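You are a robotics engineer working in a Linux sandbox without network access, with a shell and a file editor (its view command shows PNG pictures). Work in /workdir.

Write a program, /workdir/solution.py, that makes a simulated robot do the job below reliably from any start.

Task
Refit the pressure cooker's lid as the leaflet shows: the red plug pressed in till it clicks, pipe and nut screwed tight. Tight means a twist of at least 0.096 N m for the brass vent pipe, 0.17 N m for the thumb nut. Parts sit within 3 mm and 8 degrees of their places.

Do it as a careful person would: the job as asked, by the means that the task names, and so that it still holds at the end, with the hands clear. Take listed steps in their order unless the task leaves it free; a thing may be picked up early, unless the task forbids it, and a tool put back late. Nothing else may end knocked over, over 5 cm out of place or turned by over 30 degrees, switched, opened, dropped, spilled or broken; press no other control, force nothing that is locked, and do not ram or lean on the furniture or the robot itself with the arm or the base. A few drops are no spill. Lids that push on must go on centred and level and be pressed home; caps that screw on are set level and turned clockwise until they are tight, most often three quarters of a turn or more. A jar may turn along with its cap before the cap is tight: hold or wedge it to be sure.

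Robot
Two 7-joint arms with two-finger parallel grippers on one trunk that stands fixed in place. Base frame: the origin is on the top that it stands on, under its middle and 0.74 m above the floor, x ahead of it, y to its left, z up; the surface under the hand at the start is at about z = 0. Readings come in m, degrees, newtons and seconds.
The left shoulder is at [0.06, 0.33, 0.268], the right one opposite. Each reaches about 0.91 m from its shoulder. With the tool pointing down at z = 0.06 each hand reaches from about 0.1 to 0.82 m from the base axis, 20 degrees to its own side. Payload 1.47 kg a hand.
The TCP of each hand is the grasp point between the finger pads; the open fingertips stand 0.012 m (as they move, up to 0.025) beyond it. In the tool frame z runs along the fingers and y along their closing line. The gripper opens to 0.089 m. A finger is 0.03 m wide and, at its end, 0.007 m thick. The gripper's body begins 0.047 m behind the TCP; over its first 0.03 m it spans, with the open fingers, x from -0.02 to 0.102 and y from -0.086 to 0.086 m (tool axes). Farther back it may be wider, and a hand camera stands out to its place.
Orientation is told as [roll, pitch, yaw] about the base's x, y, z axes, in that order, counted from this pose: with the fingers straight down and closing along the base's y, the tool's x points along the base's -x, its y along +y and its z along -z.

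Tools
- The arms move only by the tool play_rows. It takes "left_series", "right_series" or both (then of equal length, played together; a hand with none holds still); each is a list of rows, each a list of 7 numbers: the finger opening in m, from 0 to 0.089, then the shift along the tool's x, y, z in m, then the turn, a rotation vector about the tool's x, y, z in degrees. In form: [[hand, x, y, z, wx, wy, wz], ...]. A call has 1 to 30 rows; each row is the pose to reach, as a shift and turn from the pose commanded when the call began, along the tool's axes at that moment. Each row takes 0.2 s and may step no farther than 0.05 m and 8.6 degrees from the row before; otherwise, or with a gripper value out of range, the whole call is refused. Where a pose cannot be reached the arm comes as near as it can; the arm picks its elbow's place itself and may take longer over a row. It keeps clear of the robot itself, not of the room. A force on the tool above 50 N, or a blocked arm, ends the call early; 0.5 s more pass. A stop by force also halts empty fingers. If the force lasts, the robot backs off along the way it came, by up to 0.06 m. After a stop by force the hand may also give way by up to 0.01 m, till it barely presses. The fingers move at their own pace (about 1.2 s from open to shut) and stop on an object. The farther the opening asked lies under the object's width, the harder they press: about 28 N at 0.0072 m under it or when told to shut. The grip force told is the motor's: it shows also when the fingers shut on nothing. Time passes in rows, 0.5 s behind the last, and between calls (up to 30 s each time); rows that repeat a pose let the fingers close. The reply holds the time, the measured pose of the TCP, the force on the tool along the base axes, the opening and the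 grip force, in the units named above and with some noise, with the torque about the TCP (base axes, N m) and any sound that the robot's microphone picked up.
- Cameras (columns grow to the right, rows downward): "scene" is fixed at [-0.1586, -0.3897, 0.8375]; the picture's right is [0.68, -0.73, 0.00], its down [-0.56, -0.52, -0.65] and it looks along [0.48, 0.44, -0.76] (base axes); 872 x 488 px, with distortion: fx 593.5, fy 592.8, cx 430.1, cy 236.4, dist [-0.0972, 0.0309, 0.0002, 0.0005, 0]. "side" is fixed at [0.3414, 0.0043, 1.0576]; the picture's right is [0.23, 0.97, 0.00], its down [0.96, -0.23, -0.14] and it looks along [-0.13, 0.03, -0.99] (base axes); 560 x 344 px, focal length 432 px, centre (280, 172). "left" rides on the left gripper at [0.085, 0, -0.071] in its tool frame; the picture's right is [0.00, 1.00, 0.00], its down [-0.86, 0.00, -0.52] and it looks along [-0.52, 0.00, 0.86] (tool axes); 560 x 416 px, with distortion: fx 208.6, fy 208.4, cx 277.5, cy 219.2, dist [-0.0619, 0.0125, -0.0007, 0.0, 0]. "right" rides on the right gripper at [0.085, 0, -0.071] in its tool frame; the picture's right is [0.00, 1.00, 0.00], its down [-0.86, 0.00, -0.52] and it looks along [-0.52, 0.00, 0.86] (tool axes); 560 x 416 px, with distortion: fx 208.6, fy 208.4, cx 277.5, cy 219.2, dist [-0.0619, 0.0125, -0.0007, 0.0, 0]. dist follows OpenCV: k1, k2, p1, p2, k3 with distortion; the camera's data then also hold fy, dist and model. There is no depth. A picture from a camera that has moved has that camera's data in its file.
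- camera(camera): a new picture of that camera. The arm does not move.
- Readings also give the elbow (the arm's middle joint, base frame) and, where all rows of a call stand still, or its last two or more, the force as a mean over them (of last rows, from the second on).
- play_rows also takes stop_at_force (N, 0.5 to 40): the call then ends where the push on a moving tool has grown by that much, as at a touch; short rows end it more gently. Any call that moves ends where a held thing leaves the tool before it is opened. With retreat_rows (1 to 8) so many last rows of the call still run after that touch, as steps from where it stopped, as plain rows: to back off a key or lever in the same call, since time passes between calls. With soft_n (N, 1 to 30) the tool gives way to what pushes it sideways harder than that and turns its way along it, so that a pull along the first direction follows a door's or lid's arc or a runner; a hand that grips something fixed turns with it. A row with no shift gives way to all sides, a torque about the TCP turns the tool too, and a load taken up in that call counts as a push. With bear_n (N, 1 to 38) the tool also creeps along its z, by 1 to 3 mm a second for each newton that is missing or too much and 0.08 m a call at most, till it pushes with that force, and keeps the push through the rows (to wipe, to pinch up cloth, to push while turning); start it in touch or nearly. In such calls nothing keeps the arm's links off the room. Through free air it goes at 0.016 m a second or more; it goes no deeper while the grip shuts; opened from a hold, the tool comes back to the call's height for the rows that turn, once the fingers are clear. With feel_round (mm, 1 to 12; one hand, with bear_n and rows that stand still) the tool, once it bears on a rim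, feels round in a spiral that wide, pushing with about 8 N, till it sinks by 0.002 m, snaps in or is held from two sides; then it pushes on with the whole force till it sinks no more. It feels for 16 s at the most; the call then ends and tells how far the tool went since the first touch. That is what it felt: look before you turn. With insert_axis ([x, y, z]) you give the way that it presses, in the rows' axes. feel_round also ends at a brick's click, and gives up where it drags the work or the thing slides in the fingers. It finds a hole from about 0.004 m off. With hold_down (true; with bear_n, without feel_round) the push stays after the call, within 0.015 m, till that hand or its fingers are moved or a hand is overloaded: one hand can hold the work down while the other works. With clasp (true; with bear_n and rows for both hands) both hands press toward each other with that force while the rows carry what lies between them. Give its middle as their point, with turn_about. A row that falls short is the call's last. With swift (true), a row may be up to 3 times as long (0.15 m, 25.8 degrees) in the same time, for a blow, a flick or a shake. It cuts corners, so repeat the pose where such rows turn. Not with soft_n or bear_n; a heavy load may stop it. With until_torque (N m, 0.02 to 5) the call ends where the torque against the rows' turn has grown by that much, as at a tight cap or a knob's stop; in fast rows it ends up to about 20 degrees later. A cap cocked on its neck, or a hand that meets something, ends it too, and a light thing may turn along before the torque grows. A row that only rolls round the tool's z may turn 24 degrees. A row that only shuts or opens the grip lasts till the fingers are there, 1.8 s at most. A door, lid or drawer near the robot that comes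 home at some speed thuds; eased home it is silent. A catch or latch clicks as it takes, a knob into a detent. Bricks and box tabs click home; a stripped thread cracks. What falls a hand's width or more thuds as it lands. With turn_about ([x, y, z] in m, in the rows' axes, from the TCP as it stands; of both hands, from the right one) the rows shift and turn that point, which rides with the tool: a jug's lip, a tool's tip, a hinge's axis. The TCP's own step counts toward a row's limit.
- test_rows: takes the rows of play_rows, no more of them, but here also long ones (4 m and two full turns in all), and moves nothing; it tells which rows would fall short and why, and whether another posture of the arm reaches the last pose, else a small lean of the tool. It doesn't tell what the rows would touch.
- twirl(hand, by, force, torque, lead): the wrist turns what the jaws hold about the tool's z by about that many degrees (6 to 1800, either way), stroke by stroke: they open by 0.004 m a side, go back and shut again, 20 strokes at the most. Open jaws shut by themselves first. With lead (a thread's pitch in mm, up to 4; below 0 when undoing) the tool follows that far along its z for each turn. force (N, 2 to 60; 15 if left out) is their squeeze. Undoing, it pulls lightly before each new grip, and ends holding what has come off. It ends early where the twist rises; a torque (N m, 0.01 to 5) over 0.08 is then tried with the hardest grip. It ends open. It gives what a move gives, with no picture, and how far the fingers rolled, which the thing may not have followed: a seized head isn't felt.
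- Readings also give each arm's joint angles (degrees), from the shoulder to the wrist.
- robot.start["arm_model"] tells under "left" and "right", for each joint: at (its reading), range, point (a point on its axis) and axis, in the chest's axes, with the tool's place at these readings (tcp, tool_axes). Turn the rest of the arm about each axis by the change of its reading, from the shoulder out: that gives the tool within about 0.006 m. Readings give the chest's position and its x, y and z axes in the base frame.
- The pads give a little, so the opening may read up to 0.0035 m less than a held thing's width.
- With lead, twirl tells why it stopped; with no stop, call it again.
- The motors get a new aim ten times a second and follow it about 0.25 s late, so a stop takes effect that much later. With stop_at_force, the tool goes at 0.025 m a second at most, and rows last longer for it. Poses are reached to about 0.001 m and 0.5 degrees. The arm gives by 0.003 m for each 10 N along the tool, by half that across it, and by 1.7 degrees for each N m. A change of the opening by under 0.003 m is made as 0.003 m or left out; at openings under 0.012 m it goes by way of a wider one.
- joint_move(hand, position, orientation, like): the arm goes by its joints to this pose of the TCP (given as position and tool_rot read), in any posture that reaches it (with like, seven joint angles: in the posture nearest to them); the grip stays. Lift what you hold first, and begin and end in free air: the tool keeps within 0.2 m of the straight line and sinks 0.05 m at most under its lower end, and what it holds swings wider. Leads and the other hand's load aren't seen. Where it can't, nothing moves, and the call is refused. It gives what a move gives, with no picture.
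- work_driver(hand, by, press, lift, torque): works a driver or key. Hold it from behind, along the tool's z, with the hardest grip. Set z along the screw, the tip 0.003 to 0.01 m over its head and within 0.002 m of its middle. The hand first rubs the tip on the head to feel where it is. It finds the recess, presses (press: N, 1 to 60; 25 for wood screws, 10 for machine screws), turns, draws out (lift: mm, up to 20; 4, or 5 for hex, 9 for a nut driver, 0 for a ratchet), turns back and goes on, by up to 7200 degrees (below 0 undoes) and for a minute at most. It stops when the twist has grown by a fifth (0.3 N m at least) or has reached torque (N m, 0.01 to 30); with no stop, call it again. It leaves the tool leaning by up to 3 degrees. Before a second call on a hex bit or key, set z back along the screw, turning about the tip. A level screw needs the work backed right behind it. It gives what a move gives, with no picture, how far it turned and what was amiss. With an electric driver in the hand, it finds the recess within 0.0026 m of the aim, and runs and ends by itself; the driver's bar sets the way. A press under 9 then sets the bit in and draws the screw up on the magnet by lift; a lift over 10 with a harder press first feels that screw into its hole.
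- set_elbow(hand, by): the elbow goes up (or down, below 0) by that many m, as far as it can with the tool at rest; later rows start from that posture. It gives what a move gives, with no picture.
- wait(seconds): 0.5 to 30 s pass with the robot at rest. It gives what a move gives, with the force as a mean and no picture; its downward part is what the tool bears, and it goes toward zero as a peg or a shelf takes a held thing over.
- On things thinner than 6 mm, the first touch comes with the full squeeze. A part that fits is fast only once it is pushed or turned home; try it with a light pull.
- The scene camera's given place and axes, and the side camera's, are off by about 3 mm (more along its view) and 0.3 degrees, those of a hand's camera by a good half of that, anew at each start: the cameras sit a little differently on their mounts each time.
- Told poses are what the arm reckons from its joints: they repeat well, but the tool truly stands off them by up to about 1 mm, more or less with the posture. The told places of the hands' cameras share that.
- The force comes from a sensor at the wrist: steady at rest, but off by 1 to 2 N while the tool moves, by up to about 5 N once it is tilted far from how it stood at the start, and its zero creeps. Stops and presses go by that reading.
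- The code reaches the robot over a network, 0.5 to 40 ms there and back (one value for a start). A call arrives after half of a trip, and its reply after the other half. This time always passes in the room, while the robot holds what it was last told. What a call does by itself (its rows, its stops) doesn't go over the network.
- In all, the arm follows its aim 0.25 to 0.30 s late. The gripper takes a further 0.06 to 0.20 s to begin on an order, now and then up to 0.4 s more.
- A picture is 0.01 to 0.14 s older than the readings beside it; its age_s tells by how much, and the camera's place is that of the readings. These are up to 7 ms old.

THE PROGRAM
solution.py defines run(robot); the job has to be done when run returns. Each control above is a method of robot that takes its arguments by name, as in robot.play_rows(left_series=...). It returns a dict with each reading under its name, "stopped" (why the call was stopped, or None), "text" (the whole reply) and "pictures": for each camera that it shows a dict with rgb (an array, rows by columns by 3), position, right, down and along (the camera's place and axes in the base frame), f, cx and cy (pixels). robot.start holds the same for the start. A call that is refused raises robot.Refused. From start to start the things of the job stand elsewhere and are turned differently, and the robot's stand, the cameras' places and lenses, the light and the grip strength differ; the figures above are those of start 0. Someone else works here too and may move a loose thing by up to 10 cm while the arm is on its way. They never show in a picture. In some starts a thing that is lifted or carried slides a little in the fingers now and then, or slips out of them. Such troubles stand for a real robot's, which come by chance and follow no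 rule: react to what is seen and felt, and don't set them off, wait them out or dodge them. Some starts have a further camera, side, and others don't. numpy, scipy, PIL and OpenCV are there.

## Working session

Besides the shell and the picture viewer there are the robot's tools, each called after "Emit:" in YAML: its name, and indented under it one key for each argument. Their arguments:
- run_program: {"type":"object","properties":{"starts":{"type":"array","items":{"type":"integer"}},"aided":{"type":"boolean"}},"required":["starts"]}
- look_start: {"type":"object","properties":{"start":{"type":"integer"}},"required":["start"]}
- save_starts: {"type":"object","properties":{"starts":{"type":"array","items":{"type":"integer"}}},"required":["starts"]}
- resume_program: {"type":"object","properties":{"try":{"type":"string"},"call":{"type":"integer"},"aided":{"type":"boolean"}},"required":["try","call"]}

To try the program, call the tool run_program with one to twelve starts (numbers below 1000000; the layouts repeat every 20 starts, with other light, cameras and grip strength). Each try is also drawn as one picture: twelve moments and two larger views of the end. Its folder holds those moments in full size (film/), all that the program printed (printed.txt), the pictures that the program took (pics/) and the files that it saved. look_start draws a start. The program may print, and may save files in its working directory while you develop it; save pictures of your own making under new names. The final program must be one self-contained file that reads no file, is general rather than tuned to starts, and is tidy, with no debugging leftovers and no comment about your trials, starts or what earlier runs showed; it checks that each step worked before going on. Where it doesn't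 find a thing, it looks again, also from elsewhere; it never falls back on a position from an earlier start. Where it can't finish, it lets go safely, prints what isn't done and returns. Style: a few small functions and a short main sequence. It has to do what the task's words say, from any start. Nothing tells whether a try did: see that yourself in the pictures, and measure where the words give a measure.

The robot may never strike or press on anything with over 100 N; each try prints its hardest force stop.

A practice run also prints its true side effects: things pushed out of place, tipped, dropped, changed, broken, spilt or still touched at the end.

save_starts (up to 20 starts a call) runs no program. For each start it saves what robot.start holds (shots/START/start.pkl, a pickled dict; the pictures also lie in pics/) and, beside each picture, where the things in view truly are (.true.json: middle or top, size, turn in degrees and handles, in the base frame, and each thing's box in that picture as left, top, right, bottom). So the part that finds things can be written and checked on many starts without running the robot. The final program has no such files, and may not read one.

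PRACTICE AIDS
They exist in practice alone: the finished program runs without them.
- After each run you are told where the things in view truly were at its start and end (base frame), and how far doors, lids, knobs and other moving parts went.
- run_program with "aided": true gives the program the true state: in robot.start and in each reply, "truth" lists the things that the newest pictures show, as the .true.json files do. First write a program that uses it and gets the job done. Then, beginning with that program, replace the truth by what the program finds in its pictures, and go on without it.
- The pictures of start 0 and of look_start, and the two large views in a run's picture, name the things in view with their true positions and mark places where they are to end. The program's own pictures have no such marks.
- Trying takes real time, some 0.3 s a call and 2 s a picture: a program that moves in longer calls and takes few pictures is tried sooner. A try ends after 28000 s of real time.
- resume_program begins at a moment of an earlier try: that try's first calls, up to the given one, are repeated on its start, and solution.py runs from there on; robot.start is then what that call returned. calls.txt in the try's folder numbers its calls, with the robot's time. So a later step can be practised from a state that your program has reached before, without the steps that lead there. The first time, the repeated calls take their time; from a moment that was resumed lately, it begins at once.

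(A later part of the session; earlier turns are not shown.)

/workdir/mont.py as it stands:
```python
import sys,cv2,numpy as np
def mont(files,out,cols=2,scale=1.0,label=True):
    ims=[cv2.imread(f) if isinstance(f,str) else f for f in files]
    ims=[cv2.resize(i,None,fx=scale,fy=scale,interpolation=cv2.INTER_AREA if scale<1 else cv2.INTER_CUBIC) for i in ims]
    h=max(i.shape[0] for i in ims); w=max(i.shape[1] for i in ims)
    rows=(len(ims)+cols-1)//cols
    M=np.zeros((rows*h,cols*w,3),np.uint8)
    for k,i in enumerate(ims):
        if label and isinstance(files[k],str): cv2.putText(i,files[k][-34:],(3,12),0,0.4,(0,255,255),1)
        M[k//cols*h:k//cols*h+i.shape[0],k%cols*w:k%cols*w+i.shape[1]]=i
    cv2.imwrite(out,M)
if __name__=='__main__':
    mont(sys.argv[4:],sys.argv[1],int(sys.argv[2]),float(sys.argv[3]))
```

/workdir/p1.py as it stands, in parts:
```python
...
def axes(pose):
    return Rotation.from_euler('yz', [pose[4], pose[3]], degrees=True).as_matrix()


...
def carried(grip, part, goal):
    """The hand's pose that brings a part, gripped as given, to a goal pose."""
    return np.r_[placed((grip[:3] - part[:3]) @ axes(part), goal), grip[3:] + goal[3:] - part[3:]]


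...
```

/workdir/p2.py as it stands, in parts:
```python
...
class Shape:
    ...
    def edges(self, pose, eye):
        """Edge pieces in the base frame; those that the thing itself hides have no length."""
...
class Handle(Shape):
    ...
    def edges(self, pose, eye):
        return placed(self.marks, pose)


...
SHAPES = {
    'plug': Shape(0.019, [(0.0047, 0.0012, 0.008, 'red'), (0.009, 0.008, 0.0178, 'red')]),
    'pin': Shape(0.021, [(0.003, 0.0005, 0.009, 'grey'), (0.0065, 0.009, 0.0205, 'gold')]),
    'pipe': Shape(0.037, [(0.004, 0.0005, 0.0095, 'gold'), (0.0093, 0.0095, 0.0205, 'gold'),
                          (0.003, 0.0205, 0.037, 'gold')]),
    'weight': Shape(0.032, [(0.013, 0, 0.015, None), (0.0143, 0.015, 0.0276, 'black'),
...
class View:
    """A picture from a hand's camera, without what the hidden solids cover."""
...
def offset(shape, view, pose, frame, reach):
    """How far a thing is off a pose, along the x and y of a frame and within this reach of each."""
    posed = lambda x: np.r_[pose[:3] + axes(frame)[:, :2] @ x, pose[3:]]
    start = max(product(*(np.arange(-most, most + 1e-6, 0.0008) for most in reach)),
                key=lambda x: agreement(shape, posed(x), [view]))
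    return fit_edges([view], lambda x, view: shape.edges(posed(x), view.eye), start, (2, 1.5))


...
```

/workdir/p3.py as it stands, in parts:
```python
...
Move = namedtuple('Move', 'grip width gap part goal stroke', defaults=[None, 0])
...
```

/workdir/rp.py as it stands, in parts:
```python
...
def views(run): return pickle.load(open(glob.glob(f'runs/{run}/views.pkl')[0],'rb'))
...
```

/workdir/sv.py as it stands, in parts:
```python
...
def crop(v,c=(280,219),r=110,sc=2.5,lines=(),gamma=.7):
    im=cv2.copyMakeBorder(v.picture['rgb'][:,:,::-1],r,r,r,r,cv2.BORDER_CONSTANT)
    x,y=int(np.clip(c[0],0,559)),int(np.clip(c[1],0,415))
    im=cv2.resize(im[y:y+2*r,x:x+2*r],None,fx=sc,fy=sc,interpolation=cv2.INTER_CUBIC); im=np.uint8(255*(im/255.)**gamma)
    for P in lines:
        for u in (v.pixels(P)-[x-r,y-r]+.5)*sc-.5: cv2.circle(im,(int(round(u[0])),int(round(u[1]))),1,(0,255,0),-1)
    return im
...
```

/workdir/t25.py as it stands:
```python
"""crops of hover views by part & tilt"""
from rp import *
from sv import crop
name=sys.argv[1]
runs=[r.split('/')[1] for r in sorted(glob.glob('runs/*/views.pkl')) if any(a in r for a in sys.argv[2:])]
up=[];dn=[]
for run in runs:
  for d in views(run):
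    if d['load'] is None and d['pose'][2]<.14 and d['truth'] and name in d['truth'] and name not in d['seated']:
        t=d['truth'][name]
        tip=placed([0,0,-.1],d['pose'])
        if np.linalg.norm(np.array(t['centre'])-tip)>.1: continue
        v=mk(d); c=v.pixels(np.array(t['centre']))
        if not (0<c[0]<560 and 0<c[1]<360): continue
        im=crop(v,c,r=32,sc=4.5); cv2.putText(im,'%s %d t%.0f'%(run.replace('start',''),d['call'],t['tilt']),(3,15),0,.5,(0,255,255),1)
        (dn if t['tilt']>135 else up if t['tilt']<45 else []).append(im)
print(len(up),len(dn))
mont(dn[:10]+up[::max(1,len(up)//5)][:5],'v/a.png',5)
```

View /workdir/v/a.png

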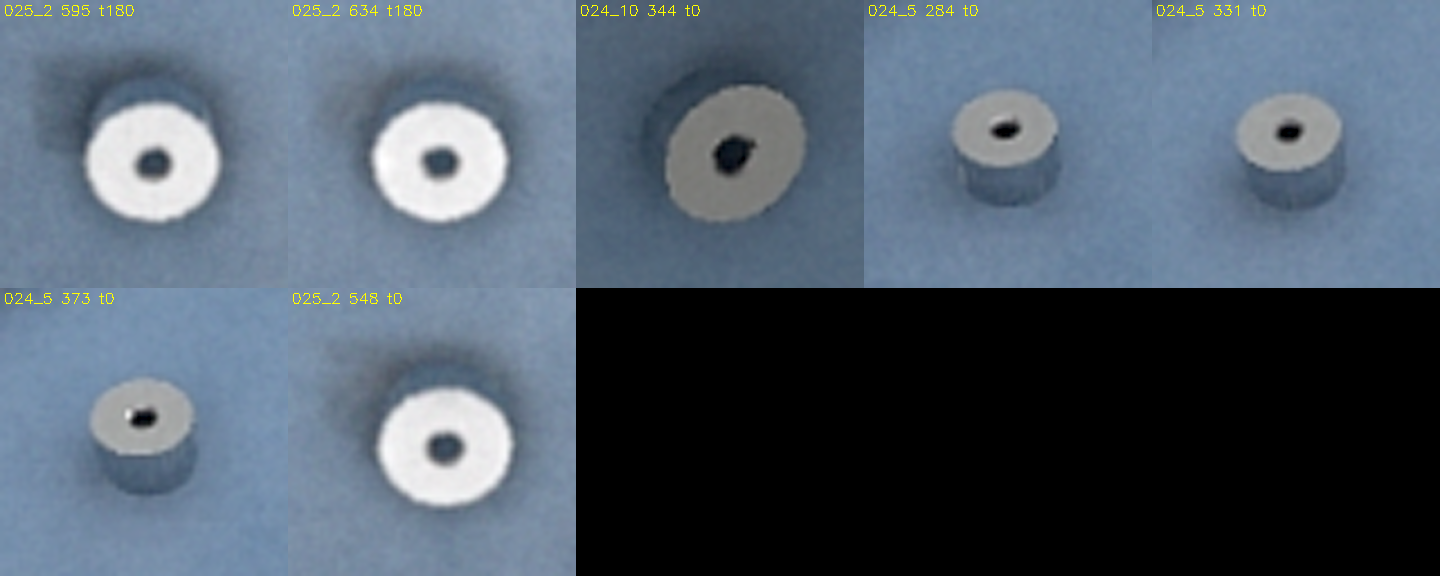

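```bash
cd /workdir && cat > t26.py <<'EOF'
from rp import *
runs=[r.split('/')[1] for r in sorted(glob.glob('runs/*/views.pkl')) if any(a in r for a in sys.argv[1:])]
for run in runs:
    last={}; out=[]
    for d in views(run):
        for n,t in (d['truth'] or {}).items():
            if n not in SHAPES or n in d['seated'] or t['foot_top_z'][0]>.06: continue
            c=np.array(t['centre']); s=(c,t['tilt'])
            if n in last and (np.linalg.norm(c-last[n][0])>.008 or abs(t['tilt']-last[n][1])>20):
                mine = n in d['things'] and np.linalg.norm(d['things'][n][:2]-c[:2])<.006 and abs(d['things'][n][4]-t['tilt'])<30
                if not mine: out.append('c%d %s (%.0f,%.0f t%.0f)->(%.0f,%.0f z%.0f t%.0f) d%.0f'%(d['call'],n,*last[n][0][:2]*1e3,last[n][1],*c*1e3,t['tilt'],np.linalg.norm(c-last[n][0])*1e3))
            last[n]=s
    print(run); [print('    ',o) for o in out]
EOF
python3 t26.py 023 024 025; for s in 3 4 13; do echo == $s; grep -n "SETBACK\|HEARD\|^c[0-9]* t[0-9]* fit\|plan \|find p" runs/025_start$s/log.txt | cut -c1-200 | head -40; done
```

```text
023_start0
     c143 pipe (272,383 t90)->(326,344 z10 t90) d67
023_start10
023_start4
     c72 plug (167,-34 t0)->(165,-123 z9 t90) d89
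024_start10
024_start12
024_start2
024_start3
     c100 weight (314,88 t0)->(403,130 z16 t0) d98
024_start4
024_start5
     c107 pin (70,121 t0)->(106,161 z7 t90) d54
025_start1
025_start11
025_start12
025_start13
     c281 pin (266,59 t0)->(187,110 z11 t180) d94
025_start2
     c562 nut (370,-301 t0)->(347,-237 z7 t180) d68
     c634 nut (347,-237 t180)->(370,-301 z7 t180) d68
025_start3
     c81 plug (384,91 t0)->(383,184 z10 t180) d93
     c138 plug (383,184 t180)->(350,13 z10 t180) d174
     c224 plug (352,14 t180)->(312,-242 z10 t180) d259
025_start4
     c84 plug (167,-34 t0)->(238,-89 z10 t180) d90
025_start5
     c127 pin (70,121 t0)->(259,-150 z6 t90) d330
025_start6
025_start7
     c185 pipe (166,165 t90)->(307,66 z9 t90) d172
     c313 weight (373,-49 t0)->(307,-92 z16 t180) d79
025_start8
025_start9
     c356 weight (427,79 t0)->(336,54 z42 t0) d98
== 3
6:c62 t103 find plug dict -> True [383.9 91.7 9.5 0.0 0] <plug 384 91 f0 y-93 t0> [0.85, 0.0, 0.0, 0.0, 0.0]
7:c62 t103 find pipe dict -> True [117.3 86.5 9.3 340.3 90] <pipe 118 85 f0 y-19 t90> [0.71, 0.0, 0.36, 0.0, 0.0]
8:c62 t103 find pin dict -> True [47.2 -103.0 10.5 0.0 0] <pin 47 -102 f0 y38 t0> [0.67, 0.0, 0.0, 0.0, 0.0]
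12:c64 t103 plan plug False -> (L Move(grip[383.9 91.7 34.5 135.0 0] w18/32 goal[301.1 -81.1 38.5 -14.6 0] 0)) 
13:c69 t115 find plug list -> True [384.6 90.8 9.5 0.0 0] <plug 384 91 f0 y-93 t0> [0.86]
14:c75 t123 SETBACK the plug is not in the fingers (0.0127, 0.0887)
16:c105 t169 find plug dict -> True [383.0 185.2 9.5 0.0 0] <plug 383 184 f0 y138 t180> [0.71, 0.0, 0.0, 0.0, 0.0]
17:c105 t169 find pipe dict -> True [117.0 86.7 9.3 338.6 90] <pipe 118 85 f0 y-19 t90> [0.73]
18:c105 t169 find pin dict -> True [47.1 -103.3 10.5 0.0 0] <pin 47 -102 f0 y38 t0> [0.67]
22:c109 t180 plan plug False -> (L Move(grip[383.0 185.2 34.5 150.0 0] w18/32 goal[300.7 -83.4 38.5 -29.8 0] 0)) 
23:c114 t187 find plug list -> True [386.8 182.3 9.5 0.0 0] <plug 383 184 f0 y138 t180> [0.76]
25:c123 t198 HEARD thud
27:c123 t198 SETBACK the left hand did not get through: stopped in row 9 (left hand): the held thing left the tool; the commanded pose is now the measured one (0.0127, 0.0887)
29:c132 t207 plan plug False -> (L Move(grip[250.0 60.0 34.5 120.0 0] w18/32 goal[300.7 -83.4 38.5 0.2 0] 0)) 
30:c138 t214 find plug list -> True [347.6 12.2 9.5 0.0 0] <plug 350 13 f0 y129 t180> [0.0, 0.8, 0.0, 0.0, 0.0, 0.0]
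32:c140 t214 plan plug False -> (L Move(grip[347.6 12.2 34.5 135.0 0] w18/32 goal[300.7 -83.4 38.5 -14.8 0] 0)) 
33:c146 t219 find plug list -> True [354.1 11.0 9.5 0.0 0] <plug 350 13 f0 y129 t180> [0.74]
34:c152 t227 SETBACK the plug is not in the fingers (0.0127, 0.0887)
36:c184 t278 find plug dict -> True [352.0 15.9 9.0 268.4 90] <plug 352 14 f0 y129 t180> [0.62, 0.0, 0.0, 0.0, 0.0]
37:c184 t278 find pipe dict -> True [117.4 86.7 9.3 342.9 90] <pipe 118 85 f0 y-19 t90> [0.73]
38:c184 t278 find pin dict -> True [47.3 -103.4 10.5 0.0 0] <pin 47 -102 f0 y38 t0> [0.73]
42:c186 t278 plan plug False -> (R Move(grip[351.9 12.5 28.0 268.4 0] w18/32 goal[310.0 -240.0 9.0 289.8 90] 0)) 
43:c192 t292 find plug list -> True [351.3 12.6 9.0 55.6 90] <plug 352 14 f0 y129 t180> [0.74]
45:c194 t292 plan plug False -> (R Move(grip[353.2 15.4 28.0 235.6 0] w18/32 goal[310.0 -240.0 9.0 289.8 90] 0)) 
46:c200 t297 find plug list -> True [351.3 12.1 9.0 52.1 90] <plug 352 14 f0 y129 t180> [0.76]
50:c217 t318 plan plug False -> (R Move(grip[317.4 -260.6 28.6 289.8 55] w18/32 goal[310.0 -270.0 9.5 103.5 0] 0)) 
51:c224 t329 find plug list -> True [312.5 -243.2 9.0 295.8 90] <plug 312 -242 f0 y8 t180> [0.79]
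53:c226 t329 plan plug False -> (R Move(grip[313.9 -246.3 28.0 115.8 0] w18/32 goal[310.0 -240.0 9.0 289.8 90] 0)) 
54:c233 t340 find plug list -> True [312.3 -242.6 9.0 304.4 90] <plug 312 -242 f0 y8 t180> [0.78]
58:c248 t356 plan plug False -> (R Move(grip[317.4 -260.6 28.6 289.8 55] w18/32 goal[310.0 -270.0 9.5 103.5 0] 0)) 
59:c255 t366 find plug list -> True [312.6 -240.2 9.0 241.5 90] <plug 312 -242 f0 y8 t180> [0.76]
62:c262 t375 plan plug False -> (R Move(grip[311.0 -243.2 28.0 241.5 0] w18/32 goal[310.0 -240.0 9.0 289.8 90] 0)) 
63:c267 t381 find plug list -> True [310.0 -240.7 9.0 58.8 90] <plug 312 -242 f0 y8 t180> [0.77]
65:c272 t387 plan plug False -> (L Move(grip[321.3 -222.0 28.6 58.8 55] w18/32 goal[250.0 60.0 9.5 575.1 0] 0)) 
66:c278 t398 find plug list -> True [310.2 -238.9 9.0 62.1 90] <plug 312 -242 f0 y8 t180> [0.76]
68:c278 t398 SETBACK no good grip on the plug (None, None)
69:c285 t408 plan plug False -> (R Move(grip[311.8 -235.9 28.0 242.1 0] w18/32 goal[310.0 -240.0 9.0 289.8 90] 0)) 
70:c290 t415 find plug list -> True [309.4 -241.0 9.0 37.0 90] <plug 312 -242 f0 y8 t180> [0.76]
72:c292 t415 plan plug False -> (R Move(grip[312.1 -239.0 28.0 217.0 0] w18/32 goal[310.0 -240.0 9.0 289.8 90] 0)) 
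73:c298 t420 find plug list -> True [309.7 -241.1 9.0 39.6 90] <plug 312 -242 f0 y8 t180> [0.75]
== 4
6:c63 t102 find plug dict -> True [169.4 -34.1 9.5 0.0 0] <plug 167 -34 f0 y-33 t0> [0.7, 0.0, 0.0, 0.0, 0.0]
7:c63 t102 find pipe dict -> True [218.1 185.2 9.3 109.3 90] <pipe 218 185 f0 y112 t90> [0.72, 0.42, 0.0, 0.0, 0.0]
8:c63 t102 find pin dict -> True [196.9 -91.4 10.5 0.0 0] <pin 195 -92 f0 y-37 t0> [0.79, 0.0, 0.0, 0.0, 0.0]
12:c65 t102 plan plug False -> (L Move(grip[169.4 -34.1 34.5 105.0 0] w18/32 goal[404.4 -62.8 38.5 26.2 0] 0)) 
13:c70 t118 find plug list -> True [166.9 -32.9 9.5 0.0 0] <plug 167 -34 f0 y-33 t0> [0.9]
14:c78 t128 SETBACK the plug is not in the fingers (0.0128, 0.0888)
16:c107 t172 find plug dict -> True [240.2 -90.5 9.5 0.0 0] <plug 238 -89 f0 y175 t180> [0.71, 0.0, 0.0, 0.0, 0.0]
17:c107 t172 find pipe dict -> True [217.9 185.6 9.3 109.5 90] <pipe 218 185 f0 y112 t90> [0.71]
18:c107 t172 find pin dict -> True [196.8 -91.5 10.5 0.0 0] <pin 195 -92 f0 y-37 t0> [0.8]
22:c109 t172 plan plug False -> (R Move(grip[240.2 -90.5 34.5 195.0 0] w18/32 goal[405.6 -64.5 38.5 22.5 0] 0)) 
23:c114 t185 find plug list -> True [242.0 -87.6 9.5 0.0 0] <plug 238 -89 f0 y175 t180> [0.73]
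24:c119 t192 SETBACK the plug is not in the fingers (0.0315, 0.0115)
26:c150 t242 find plug dict -> True [240.4 -89.2 9.5 0.0 0] <plug 237 -88 f0 y175 t180> [0.69, 0.0, 0.0, 0.0, 0.0]
27:c150 t242 find pipe dict -> True [218.3 185.5 9.3 109.7 90] <pipe 218 185 f0 y112 t90> [0.73]
28:c150 t242 find pin dict -> True [196.8 -91.6 10.5 0.0 0] <pin 195 -92 f0 y-37 t0> [0.8]
32:c154 t254 plan plug False -> (R Move(grip[240.4 -89.2 34.5 195.0 0] w18/32 goal[405.9 -64.5 38.5 22.5 0] 0)) 
33:c160 t261 find plug list -> True [242.3 -87.0 9.5 0.0 0] <plug 237 -88 f0 y175 t180> [0.77]
34:c164 t267 SETBACK the plug is not in the fingers (0.0315, 0.0124)
36:c194 t313 find plug dict -> True [240.6 -88.9 9.5 0.0 0] <plug 237 -88 f0 y175 t180> [0.7, 0.0, 0.0, 0.0, 0.0]
37:c194 t313 find pipe dict -> True [218.1 185.5 9.3 110.3 90] <pipe 218 185 f0 y112 t90> [0.73]
38:c194 t313 find pin dict -> True [196.8 -91.6 10.5 0.0 0] <pin 195 -92 f0 y-37 t0> [0.8]
42:c199 t325 plan plug False -> (R Move(grip[240.6 -88.9 34.5 195.0 0] w18/32 goal[405.8 -64.5 38.5 22.5 0] 0)) 
43:c205 t333 find plug list -> True [241.8 -86.9 9.5 0.0 0] <plug 237 -88 f0 y175 t180> [0.77]
44:c209 t339 SETBACK the plug is not in the fingers (0.0315, 0.0124)
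46:c239 t387 find plug dict -> True [240.0 -88.7 9.5 0.0 0] <plug 237 -88 f0 y175 t180> [0.72, 0.0, 0.0, 0.0, 0.0]
47:c239 t387 find pipe dict -> True [218.2 185.7 9.3 112.5 90] <pipe 218 185 f0 y112 t90> [0.72]
48:c239 t387 find pin dict -> True [196.9 -91.5 10.5 0.0 0] <pin 195 -92 f0 y-37 t0> [0.78]
52:c244 t399 plan plug False -> (R Move(grip[240.0 -88.7 34.5 195.0 0] w18/32 goal[405.9 -64.5 38.5 22.5 0] 0)) 
53:c250 t407 find plug list -> True [242.3 -87.3 9.5 0.0 0] <plug 237 -88 f0 y175 t180> [0.76]
54:c255 t414 SETBACK the plug is not in the fingers (0.0315, 0.0128)
== 13
6:c62 t102 find plug dict -> True [112.5 127.1 9.5 0.0 0] <plug 114 127 f0 y-97 t0> [0.79, 0.0, 0.0, 0.0, 0.0]
7:c62 t102 find pipe dict -> True [283.7 167.9 9.3 341.2 90] <pipe 286 168 f0 y-20 t90> [0.73, 0.38, 0.0, 0.0, 0.0]
8:c62 t102 find pin dict -> True [263.8 58.5 10.5 0.0 0] <pin 266 59 f0 y-176 t0> [0.77, 0.0, 0.0, 0.0, 0.0]
13:c90 t155 find plug dict -> True [113.2 127.3 9.5 0.0 0] <plug 114 127 f0 y-97 t0> [0.82]
14:c90 t155 find pipe dict -> True [283.7 168.0 9.3 340.6 90] <pipe 286 168 f0 y-20 t90> [0.75]
15:c90 t155 find pin dict -> True [264.7 58.2 10.5 0.0 0] <pin 266 59 f0 y-176 t0> [0.81]
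19:c94 t166 plan plug False -> (L Move(grip[113.2 127.3 34.5 105.0 0] w18/32 goal[186.6 -90.0 38.5 1.8 0] 0)) 
20:c100 t175 find plug list -> True [113.1 126.5 9.5 0.0 0] <plug 114 127 f0 y-97 t0> [0.89]
29:c121 t202 HEARD snap
31:c123 t204 fit plug -> None 
32:c125 t204 plan pin False -> (L Move(grip[264.7 58.2 36.5 120.0 0] w13/27 goal[243.7 -75.0 37.5 -5.6 0] 0)) 
33:c130 t209 find pin list -> True [264.7 57.9 10.5 0.0 0] <pin 266 59 f0 y-176 t0> [0.76]
34:c136 t217 SETBACK the pin is not in the fingers (0.008, 0.0887)
36:c166 t262 find pipe dict -> True [283.4 168.0 9.3 339.3 90] <pipe 286 168 f0 y-20 t90> [0.74]
37:c166 t262 find pin dict -> False None <pin 266 59 f0 y-176 t0> [0.31, 0.0, 0.0, 0.0, 0.0]
42:c193 t310 find pipe dict -> True [283.5 168.2 9.3 339.2 90] <pipe 286 168 f0 y-20 t90> [0.76]
43:c193 t310 find pin dict -> True [187.1 110.9 10.5 0.0 0] <pin 266 59 f0 y-176 t0> [0.49, 0.0, 0.0, 0.0, 0.0]
47:c195 t310 plan pin False -> (L Move(grip[187.1 110.9 36.5 120.0 0] w13/27 goal[243.9 -75.0 37.5 -5.6 0] 0)) 
48:c200 t322 find pin list -> True [189.4 108.0 10.5 0.0 0] <pin 266 59 f0 y-176 t0> [0.64]
49:c204 t327 SETBACK the pin is not in the fingers (0.008, 0.0887)
51:c234 t371 find pipe dict -> True [283.5 167.8 9.3 340.9 90] <pipe 286 168 f0 y-20 t90> [0.74]
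52:c234 t371 find pin dict -> False None <pin 266 59 f0 y-176 t0> [0.39, 0.0, 0.0, 0.0, 0.0]
57:c261 t419 find pipe dict -> True [283.5 168.2 9.3 339.7 90] <pipe 286 168 f0 y-20 t90> [0.76]
58:c261 t419 find pin dict -> True [186.6 110.6 10.5 0.0 0] <pin 266 59 f0 y-176 t0> [0.52, 0.0, 0.0, 0.0, 0.0]
62:c263 t419 plan pin False -> (L Move(grip[186.6 110.6 36.5 120.0 0] w13/27 goal[243.8 -74.9 37.5 -5.6 0] 0)) 
63:c268 t430 find pin list -> True [188.9 107.4 10.5 0.0 0] <pin 266 59 f0 y-176 t0> [0.64]
64:c274 t438 SETBACK the pin is not in the fingers (0.008, 0.0887)
66:c306 t488 find pipe dict -> True [283.5 168.0 9.3 339.5 90] <pipe 286 168 f0 y-20 t90> [0.74]
67:c306 t488 find pin dict -> False None <pin 187 110 f0 y-85 t180> [0.41, 0.0, 0.0, 0.0, 0.0]
72:c334 t535 find pipe dict -> True [283.5 168.0 9.3 340.5 90] <pipe 286 168 f0 y-20 t90> [0.75]
73:c334 t535 find pin dict -> True [185.9 109.4 10.5 0.0 0] <pin 187 110 f0 y-85 t180> [0.49, 0.0, 0.0, 0.0, 0.0]
77:c336 t535 plan pin False -> (L Move(grip[185.9 109.4 36.5 120.0 0] w13/27 goal[243.8 -74.9 37.5 -5.6 0] 0)) 
78:c341 t549 find pin list -> True [187.7 106.9 10.5 0.0 0] <pin 187 110 f0 y-85 t180> [0.68]
79:c349 t558 SETBACK the pin is not in the fingers (0.0075, 0.0887)
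81:c381 t609 find pipe dict -> True [283.7 167.8 9.3 340.3 90] <pipe 286 168 f0 y-20 t90> [0.73]
82:c381 t609 find pin dict -> False None <pin 187 110 f0 y-84 t180> [0.4, 0.0, 0.0, 0.0, 0.0]
87:c408 t656 find pipe dict -> True [283.7 167.9 9.3 340.8 90] <pipe 286 168 f0 y-20 t90> [0.74]
88:c408 t656 find pin dict -> True [185.9 109.7 10.5 0.0 0] <pin 187 110 f0 y-84 t180> [0.51, 0.0, 0.0, 0.0, 0.0]
92:c410 t656 plan pin False -> (L Move(grip[185.9 109.7 36.5 120.0 0] w13/27 goal[244.0 -75.0 37.5 -5.6 0] 0)) 
93:c415 t670 find pin list -> True [188.4 106.2 10.5 0.0 0] <pin 187 110 f0 y-84 t180> [0.65]
```

```bash
cd /workdir && python3 t25.py plug 025 024 023 && cp v/a.png v/b.png && python3 t25.py pin 025 024 023
```

```text
27 11
40 2
```

View /workdir/v/b.png

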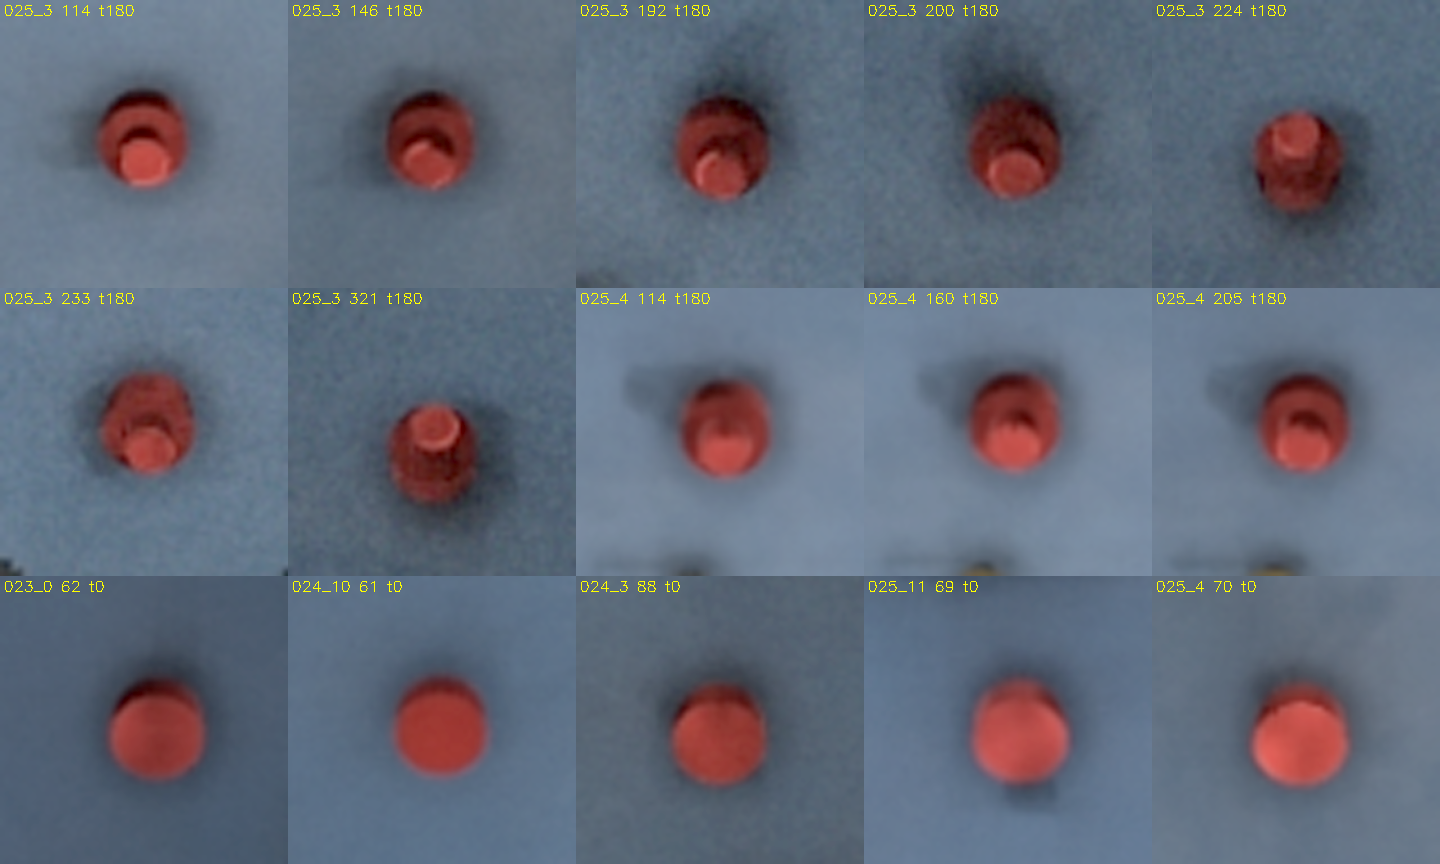

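View /workdir/v/a.png

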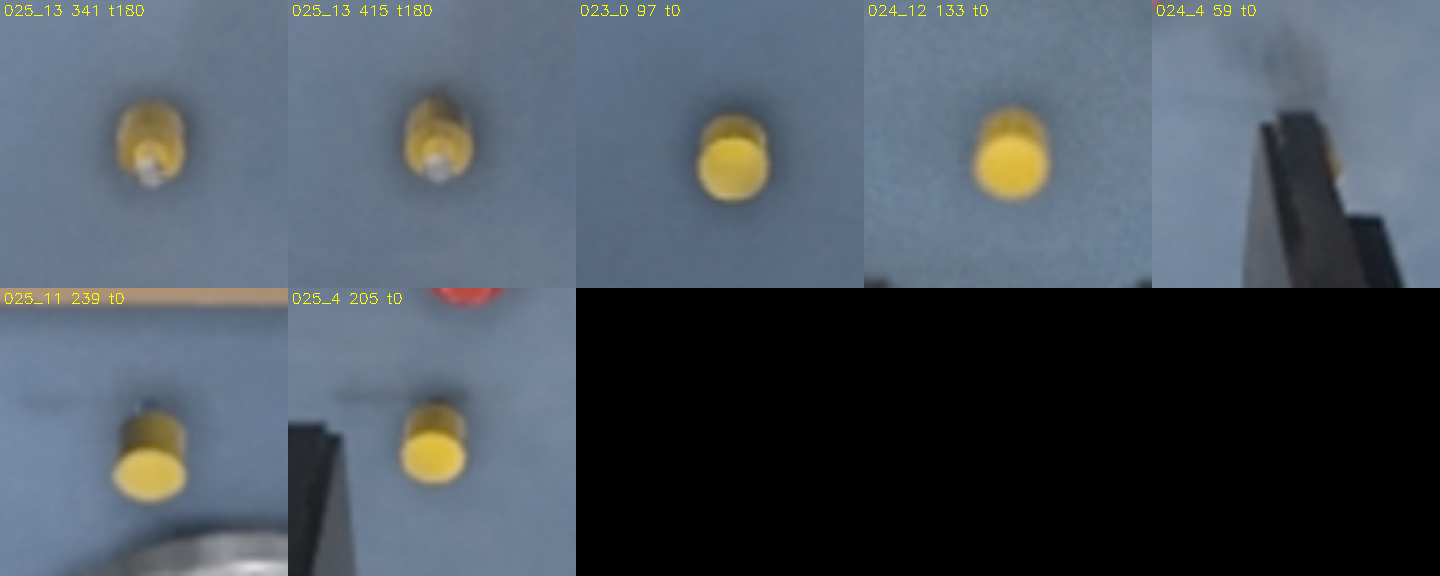

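```bash
cd /workdir && cat > t27.py <<'EOF'
from rp import *
runs=[r.split('/')[1] for r in sorted(glob.glob('runs/*/views.pkl')) if any(a in r for a in sys.argv[1:])]
for run in runs:
    out=[]
    for d in views(run):
        if d['load'] is None or not d['held']: continue
        n,m=d['held']; m=Move(*m); t=(d['truth'] or {}).get(n)
        if not t: out.append(n+' ?'); continue
        e=carried(m.part,m.grip,d['pose']); dd=(np.array(t['centre'])-e[:3])@axes(d['pose'])*1e3
        o=offset(SHAPES[n],View(d['picture'],d['mount']),e,d['pose'],(0.012,0.0016))*1e3
        out.append('%s%s(%.1f %.1f %.1f t%.0f|%.1f %.1f)'%('**' if np.abs(dd).max()>2.2 or t['tilt']>3 else '',n,*dd,t['tilt'],*o))
    print(run,' '.join(out))
EOF
python3 t27.py 024 025
```

```text
024_start10 **plug(180.5 71.8 -28.5 t1|-12.0 -1.6) **pin(31.2 -206.4 -26.4 t3|-12.0 -1.6) **pipe(21.2 -263.4 -32.8 t2|-12.0 -1.6) **weight(83.0 155.0 -49.7 t0|-12.0 -1.6) **handle(309.4 -114.7 -28.5 t0|-12.0 -1.6) **nut(106.1 256.6 -52.0 t0|-12.0 -1.6)
024_start12 **plug(-171.9 -9.8 -29.4 t1|-12.0 -1.6) **pin(26.4 -109.1 -26.7 t1|8.8 -0.3)
024_start2 **plug(-135.3 -204.8 -28.5 t0|-12.0 -1.6) **pin(-206.3 -198.8 -27.1 t3|-12.0 -1.6) **pipe(-32.6 -177.9 -33.4 t2|-12.0 1.6) **weight(-10.8 -153.0 -49.9 t1|8.6 -0.9)
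024_start3 **plug(62.0 -181.5 -28.4 t0|-12.0 -1.6) **plug(147.2 -28.1 -28.2 t1|-12.0 -1.6) **plug(147.6 -28.7 -28.5 t1|-12.0 -1.6) **pin(-228.2 33.8 -26.9 t3|-12.0 -1.6) **pipe(65.0 -279.5 -32.6 t2|-12.0 -1.6) **weight(120.3 -238.1 -49.7 t0|-12.0 -1.6)
024_start4 **plug(33.7 -237.3 -29.1 t1|-12.0 -1.6) **pin(105.3 -222.2 -26.4 t3|-12.0 -1.6)
024_start5 **plug(-27.0 -373.5 -28.3 t0|-12.0 -1.6)
025_start1 plug(-0.4 0.3 -0.0 t1|-0.9 1.6) pin(-1.7 -0.3 0.4 t1|-2.0 -0.1) pipe(0.5 0.1 0.5 t3|0.8 0.8) weight(-0.0 -1.1 0.5 t0|-0.2 0.7) handle(-1.1 -0.8 0.1 t0|-0.3 0.5) nut(-0.1 -0.2 -0.5 t1|-1.3 -0.7)
025_start11 plug(0.9 -0.5 0.5 t2|0.3 1.4)
025_start12 plug(-0.9 0.4 -0.3 t1|-1.2 1.8) pin(-0.2 -0.6 -0.7 t3|-1.2 1.6)
025_start13 plug(0.9 -0.1 0.5 t0|-0.5 0.4)
025_start2 plug(1.8 0.1 0.3 t1|0.6 -0.2) pin(1.2 0.7 0.9 t0|1.4 -1.7) pipe(1.5 0.5 0.0 t0|-0.9 0.1) weight(0.6 0.6 -1.8 t0|-1.3 -0.8) handle(1.7 -0.2 -0.0 t0|12.0 -0.3) handle(-1.0 -1.1 -0.1 t0|10.5 -0.8) handle(-0.7 -0.2 -0.4 t0|-7.1 -0.6) handle(-1.8 -0.8 -0.3 t0|-0.2 -0.1) **nut(0.4 0.6 0.6 t180|1.8 -0.2) **nut(0.2 0.5 0.1 t180|1.7 -0.1) **nut(0.7 -0.8 -0.1 t180|1.9 -0.5) **nut(0.3 0.1 -0.1 t179|1.8 -0.3)
025_start3 
025_start4 
025_start5 plug(1.5 -0.6 0.2 t1|1.1 -1.1)
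025_start6 plug(-0.7 0.0 0.6 t1|0.6 -1.2) pin(0.2 0.5 -0.0 t3|2.4 0.0) **pipe(-0.0 0.5 0.3 t4|-2.2 -1.2) weight(1.0 0.1 -0.2 t1|1.8 -2.1) **handle(2.8 -0.4 -0.0 t0|2.3 0.7) nut(-0.6 0.5 -0.4 t0|0.7 -0.9)
025_start7 plug(1.1 -0.2 -0.8 t0|-1.4 -0.3) pin(-0.1 0.3 -0.1 t2|0.0 0.8) **pipe(1.8 -1.0 0.4 t5|-0.7 -1.5)
025_start8 plug(-0.9 -0.3 -0.4 t0|-0.7 -0.5) pin(-1.8 -0.6 -0.4 t2|-1.2 1.2) pipe(-1.2 -0.7 0.4 t1|-1.6 -1.6) weight(1.3 0.6 -0.1 t0|-0.6 -0.2) handle(0.5 -1.1 -0.0 t0|-0.4 0.2) nut(0.1 -0.5 -0.0 t0|-0.6 1.1)
025_start9 plug(1.5 0.2 -0.2 t2|0.8 -1.6) **pin(0.0 -0.1 0.1 t5|-0.0 -0.7) pipe(1.0 0.8 -0.3 t0|-1.2 0.3) weight(0.7 0.3 -1.8 t0|-0.9 -1.0) handle(-0.6 0.1 0.3 t0|-0.2 0.7) nut(0.3 0.2 0.6 t0|1.2 0.0)
numpy/_core/fromnumeric.py:3860: RuntimeWarning: Mean of empty slice.
  return _methods._mean(a, axis=axis, dtype=dtype,
numpy/_core/_methods.py:144: RuntimeWarning: invalid value encountered in scalar divide
  ret = ret.dtype.type(ret / rcount)
```

```bash
cd /workdir && for s in 6 7 11 12; do echo == $s; grep -n "SETBACK\|HEARD\|^c[0-9]* t[0-9]* fit\|plan " runs/025_start$s/log.txt | cut -c1-200 | head -32; done
```

```text
== 6
12:c62 t92 plan plug False -> (L Move(grip[311.3 -45.7 34.5 120.0 0] w18/32 goal[210.6 -85.1 38.5 -10.1 0] 0)) 
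23:c90 t134 HEARD snap
25:c92 t136 fit plug -> None 
26:c94 t136 plan pin False -> (L Move(grip[459.2 66.7 36.5 150.0 0] w13/27 goal[212.5 -144.8 37.5 -42.2 0] 0)) 
36:c121 t171 fit pin -> None 
37:c123 t171 plan pipe False -> (L Move(grip[289.4 353.1 28.0 191.1 0] w19/33 goal[250.0 60.0 9.3 35.1 90] 0)) 
39:c133 t184 SETBACK the left hand did not get through: out of reach (0.0329, 0.0887)
40:c136 t185 plan pipe False -> (L Move(grip[297.6 355.0 28.0 192.8 0] w19/33 goal[250.0 60.0 9.3 35.1 90] 0)) 
45:c159 t211 plan pipe False -> (L Move(grip[271.3 75.0 29.6 35.1 50] w6/26 goal[250.0 60.0 18.5 215.1 0] 0)) 
50:c181 t238 plan pipe False -> (L Move(grip[250.0 60.0 36.5 120.0 0] w19/33 goal[176.0 -117.4 51.5 74.5 0] 180)) 
70:c267 t367 fit pipe -> None 
71:c269 t367 plan weight False -> (L Move(grip[134.5 28.4 40.0 180.0 0] w29/43 goal[176.5 -117.6 66.0 -75.4 0] 0)) 
80:c299 t403 fit weight -> None 
81:c304 t412 plan handle False -> (R Move(grip[410.0 -154.9 28.0 214.1 0] w28/42 goal[63.1 -118.4 38.0 899.4 0] 0)) 
89:c329 t445 fit handle -> None 
90:c331 t445 plan nut False -> (R Move(grip[415.8 -63.0 28.0 210.0 0] w25/39 goal[105.7 -121.3 59.0 137.7 0] 180)) 
126:c456 t631 fit nut -> None 
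== 7
12:c64 t104 plan plug False -> (L Move(grip[408.3 202.7 34.5 165.0 0] w18/32 goal[137.8 7.0 38.5 -1.4 0] 0)) 
22:c93 t150 HEARD snap
24:c95 t152 fit plug -> None 
25:c100 t160 plan pin False -> (R Move(grip[320.3 -80.7 36.5 225.0 0] w13/27 goal[195.0 23.7 37.5 24.1 0] 0)) 
34:c125 t194 fit pin -> None 
35:c130 t202 plan pipe False -> (L Move(grip[170.7 163.3 28.0 145.4 0] w19/33 goal[310.0 60.0 9.3 42.8 90] 0)) 
37:c139 t214 SETBACK the left hand did not get through: out of reach (0.0328, 0.0)
38:c142 t215 plan pipe False -> (L Move(grip[171.0 163.2 28.0 144.9 0] w19/33 goal[310.0 60.0 9.3 42.8 90] 0)) 
40:c153 t224 SETBACK the left hand did not get through: out of reach (0.0328, 0.0)
41:c156 t225 plan pipe False -> (L Move(grip[171.1 163.4 28.0 145.5 0] w19/33 goal[310.0 60.0 9.3 42.8 90] 0)) 
46:c179 t253 plan pipe False -> (L Move(grip[329.1 77.7 29.6 42.8 50] w6/26 goal[310.0 60.0 18.5 222.8 0] 0)) 
51:c204 t285 plan pipe False -> (L Move(grip[310.0 60.0 36.5 135.0 0] w19/33 goal[174.2 -20.1 51.5 63.1 0] 180)) 
73:c284 t428 fit pipe -> None 
74:c286 t428 plan weight False -> (L Move(grip[372.6 -50.0 40.0 135.0 0] w29/43 goal[175.1 -18.4 66.0 -26.7 0] 0)) 
77:c297 t442 SETBACK the left hand did not get through: stopped in row 2 (left hand): the held thing left the tool; the commanded pose is now the measured one (0.0228, 0.0)
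79:c307 t451 plan weight False -> (L Move(grip[310.0 60.0 40.0 135.0 0] w29/43 goal[175.1 -18.4 66.0 -26.7 0] 0)) 
82:c315 t458 plan weight False -> (L Move(grip[393.7 549.4 37.2 270.0 50] w29/43 goal[310.0 60.0 16.0 -227.2 0] 0)) 
84:c321 t466 SETBACK the weight is not where it was (None, None)
97:c404 t604 SETBACK not found: weight (None, None)
110:c488 t753 SETBACK not found: weight (None, None)
123:c572 t901 SETBACK not found: weight (None, None)
== 11
12:c64 t101 plan plug False -> (L Move(grip[316.2 155.8 34.5 90.0 0] w18/32 goal[290.3 64.7 38.5 41.0 0] 0)) 
23:c92 t143 HEARD snap
25:c94 t145 fit plug -> None 
33:c106 t152 plan pin False -> (L Move(grip[161.4 353.2 37.7 180.0 -20] w13/27 goal[340.0 180.0 10.5 61.8 0] 0)) 
35:c115 t163 SETBACK the left hand did not get through: out of reach (0.0268, 0.0888)
43:c128 t169 plan pin False -> (L Move(grip[161.0 353.4 37.7 180.0 -20] w13/27 goal[340.0 180.0 10.5 61.8 0] 0)) 
45:c139 t183 SETBACK the left hand did not get through: out of reach (0.0268, 0.0888)
54:c153 t190 plan pin False -> (L Move(grip[161.0 354.3 37.7 210.0 -20] w13/27 goal[340.0 180.0 10.5 31.8 0] 0)) 
56:c169 t209 SETBACK the left hand did not get through: out of reach (0.0128, 0.0888)
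70:c211 t269 plan pin False -> (L Move(grip[161.4 354.2 37.7 180.0 -20] w13/27 goal[340.0 180.0 10.5 61.8 0] 0)) 
72:c221 t280 SETBACK the left hand did not get through: out of reach (0.0272, 0.0888)
80:c234 t286 plan pin False -> (L Move(grip[160.9 354.7 37.7 180.0 -20] w13/27 goal[340.0 180.0 10.5 61.8 0] 0)) 
82:c245 t299 SETBACK the left hand did not get through: out of reach (0.0272, 0.0888)
== 12
4:c50 t81 SETBACK no free way for the right hand (None, None)
20:c88 t148 plan plug False -> (L Move(grip[296.9 266.7 34.5 240.0 0] w18/32 goal[220.8 112.6 38.5 -113.5 0] 0)) 
31:c117 t200 HEARD snap
33:c119 t202 fit plug -> None 
34:c121 t202 plan pin False -> (L Move(grip[338.0 210.9 36.5 135.0 0] w13/27 goal[281.0 114.7 37.5 0.8 0] 0)) 
44:c148 t234 fit pin -> None 
45:c150 t234 plan pipe False -> (L Move(grip[258.9 329.5 28.0 148.8 0] w6/26 goal[370.0 420.0 9.3 466.2 90] 0)) 
47:c161 t246 SETBACK the left hand did not get through: out of reach (0.0261, 0.0887)
48:c164 t247 plan pipe False -> (L Move(grip[257.7 330.0 28.0 148.1 0] w6/26 goal[370.0 420.0 9.3 466.2 90] 0)) 
50:c173 t254 SETBACK the left hand did not get through: out of reach (0.0261, 0.0887)
51:c176 t255 plan pipe False -> (L Move(grip[259.2 328.9 28.0 146.6 0] w6/26 goal[370.0 420.0 9.3 466.2 90] 0)) 
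53:c187 t264 SETBACK the left hand did not get through: out of reach (0.0261, 0.0887)
54:c190 t265 plan pipe False -> (L Move(grip[259.0 329.2 28.0 146.1 0] w6/26 goal[370.0 420.0 9.3 466.2 90] 0)) 
56:c199 t272 SETBACK the left hand did not get through: out of reach (0.0261, 0.0887)
57:c202 t273 plan pipe False -> (L Move(grip[258.3 330.2 28.0 147.4 0] w6/26 goal[370.0 420.0 9.3 466.2 90] 0)) 
59:c213 t282 SETBACK the left hand did not get through: out of reach (0.0261, 0.0887)
```

```bash
cd /workdir && cat > t28.py <<'EOF'
from rp import *
from sv import crop
o=[]
for run in ['025_start2','025_start6','025_start8']:
    for d in views(run):
        if d['load'] is None or not d['held'] or d['held'][0]!='handle': continue
        n,m=d['held']; m=Move(*m); e=carried(m.part,m.grip,d['pose']); v=View(d['picture'],d['mount'])
        o.append(crop(v,(280,230),r=190,sc=1.3,lines=[SHAPES[n].edges(e,v.eye)[:,0]]))
mont(o,'v/a.png',3)
EOF
python3 t28.py
```

```text
(no output)
```

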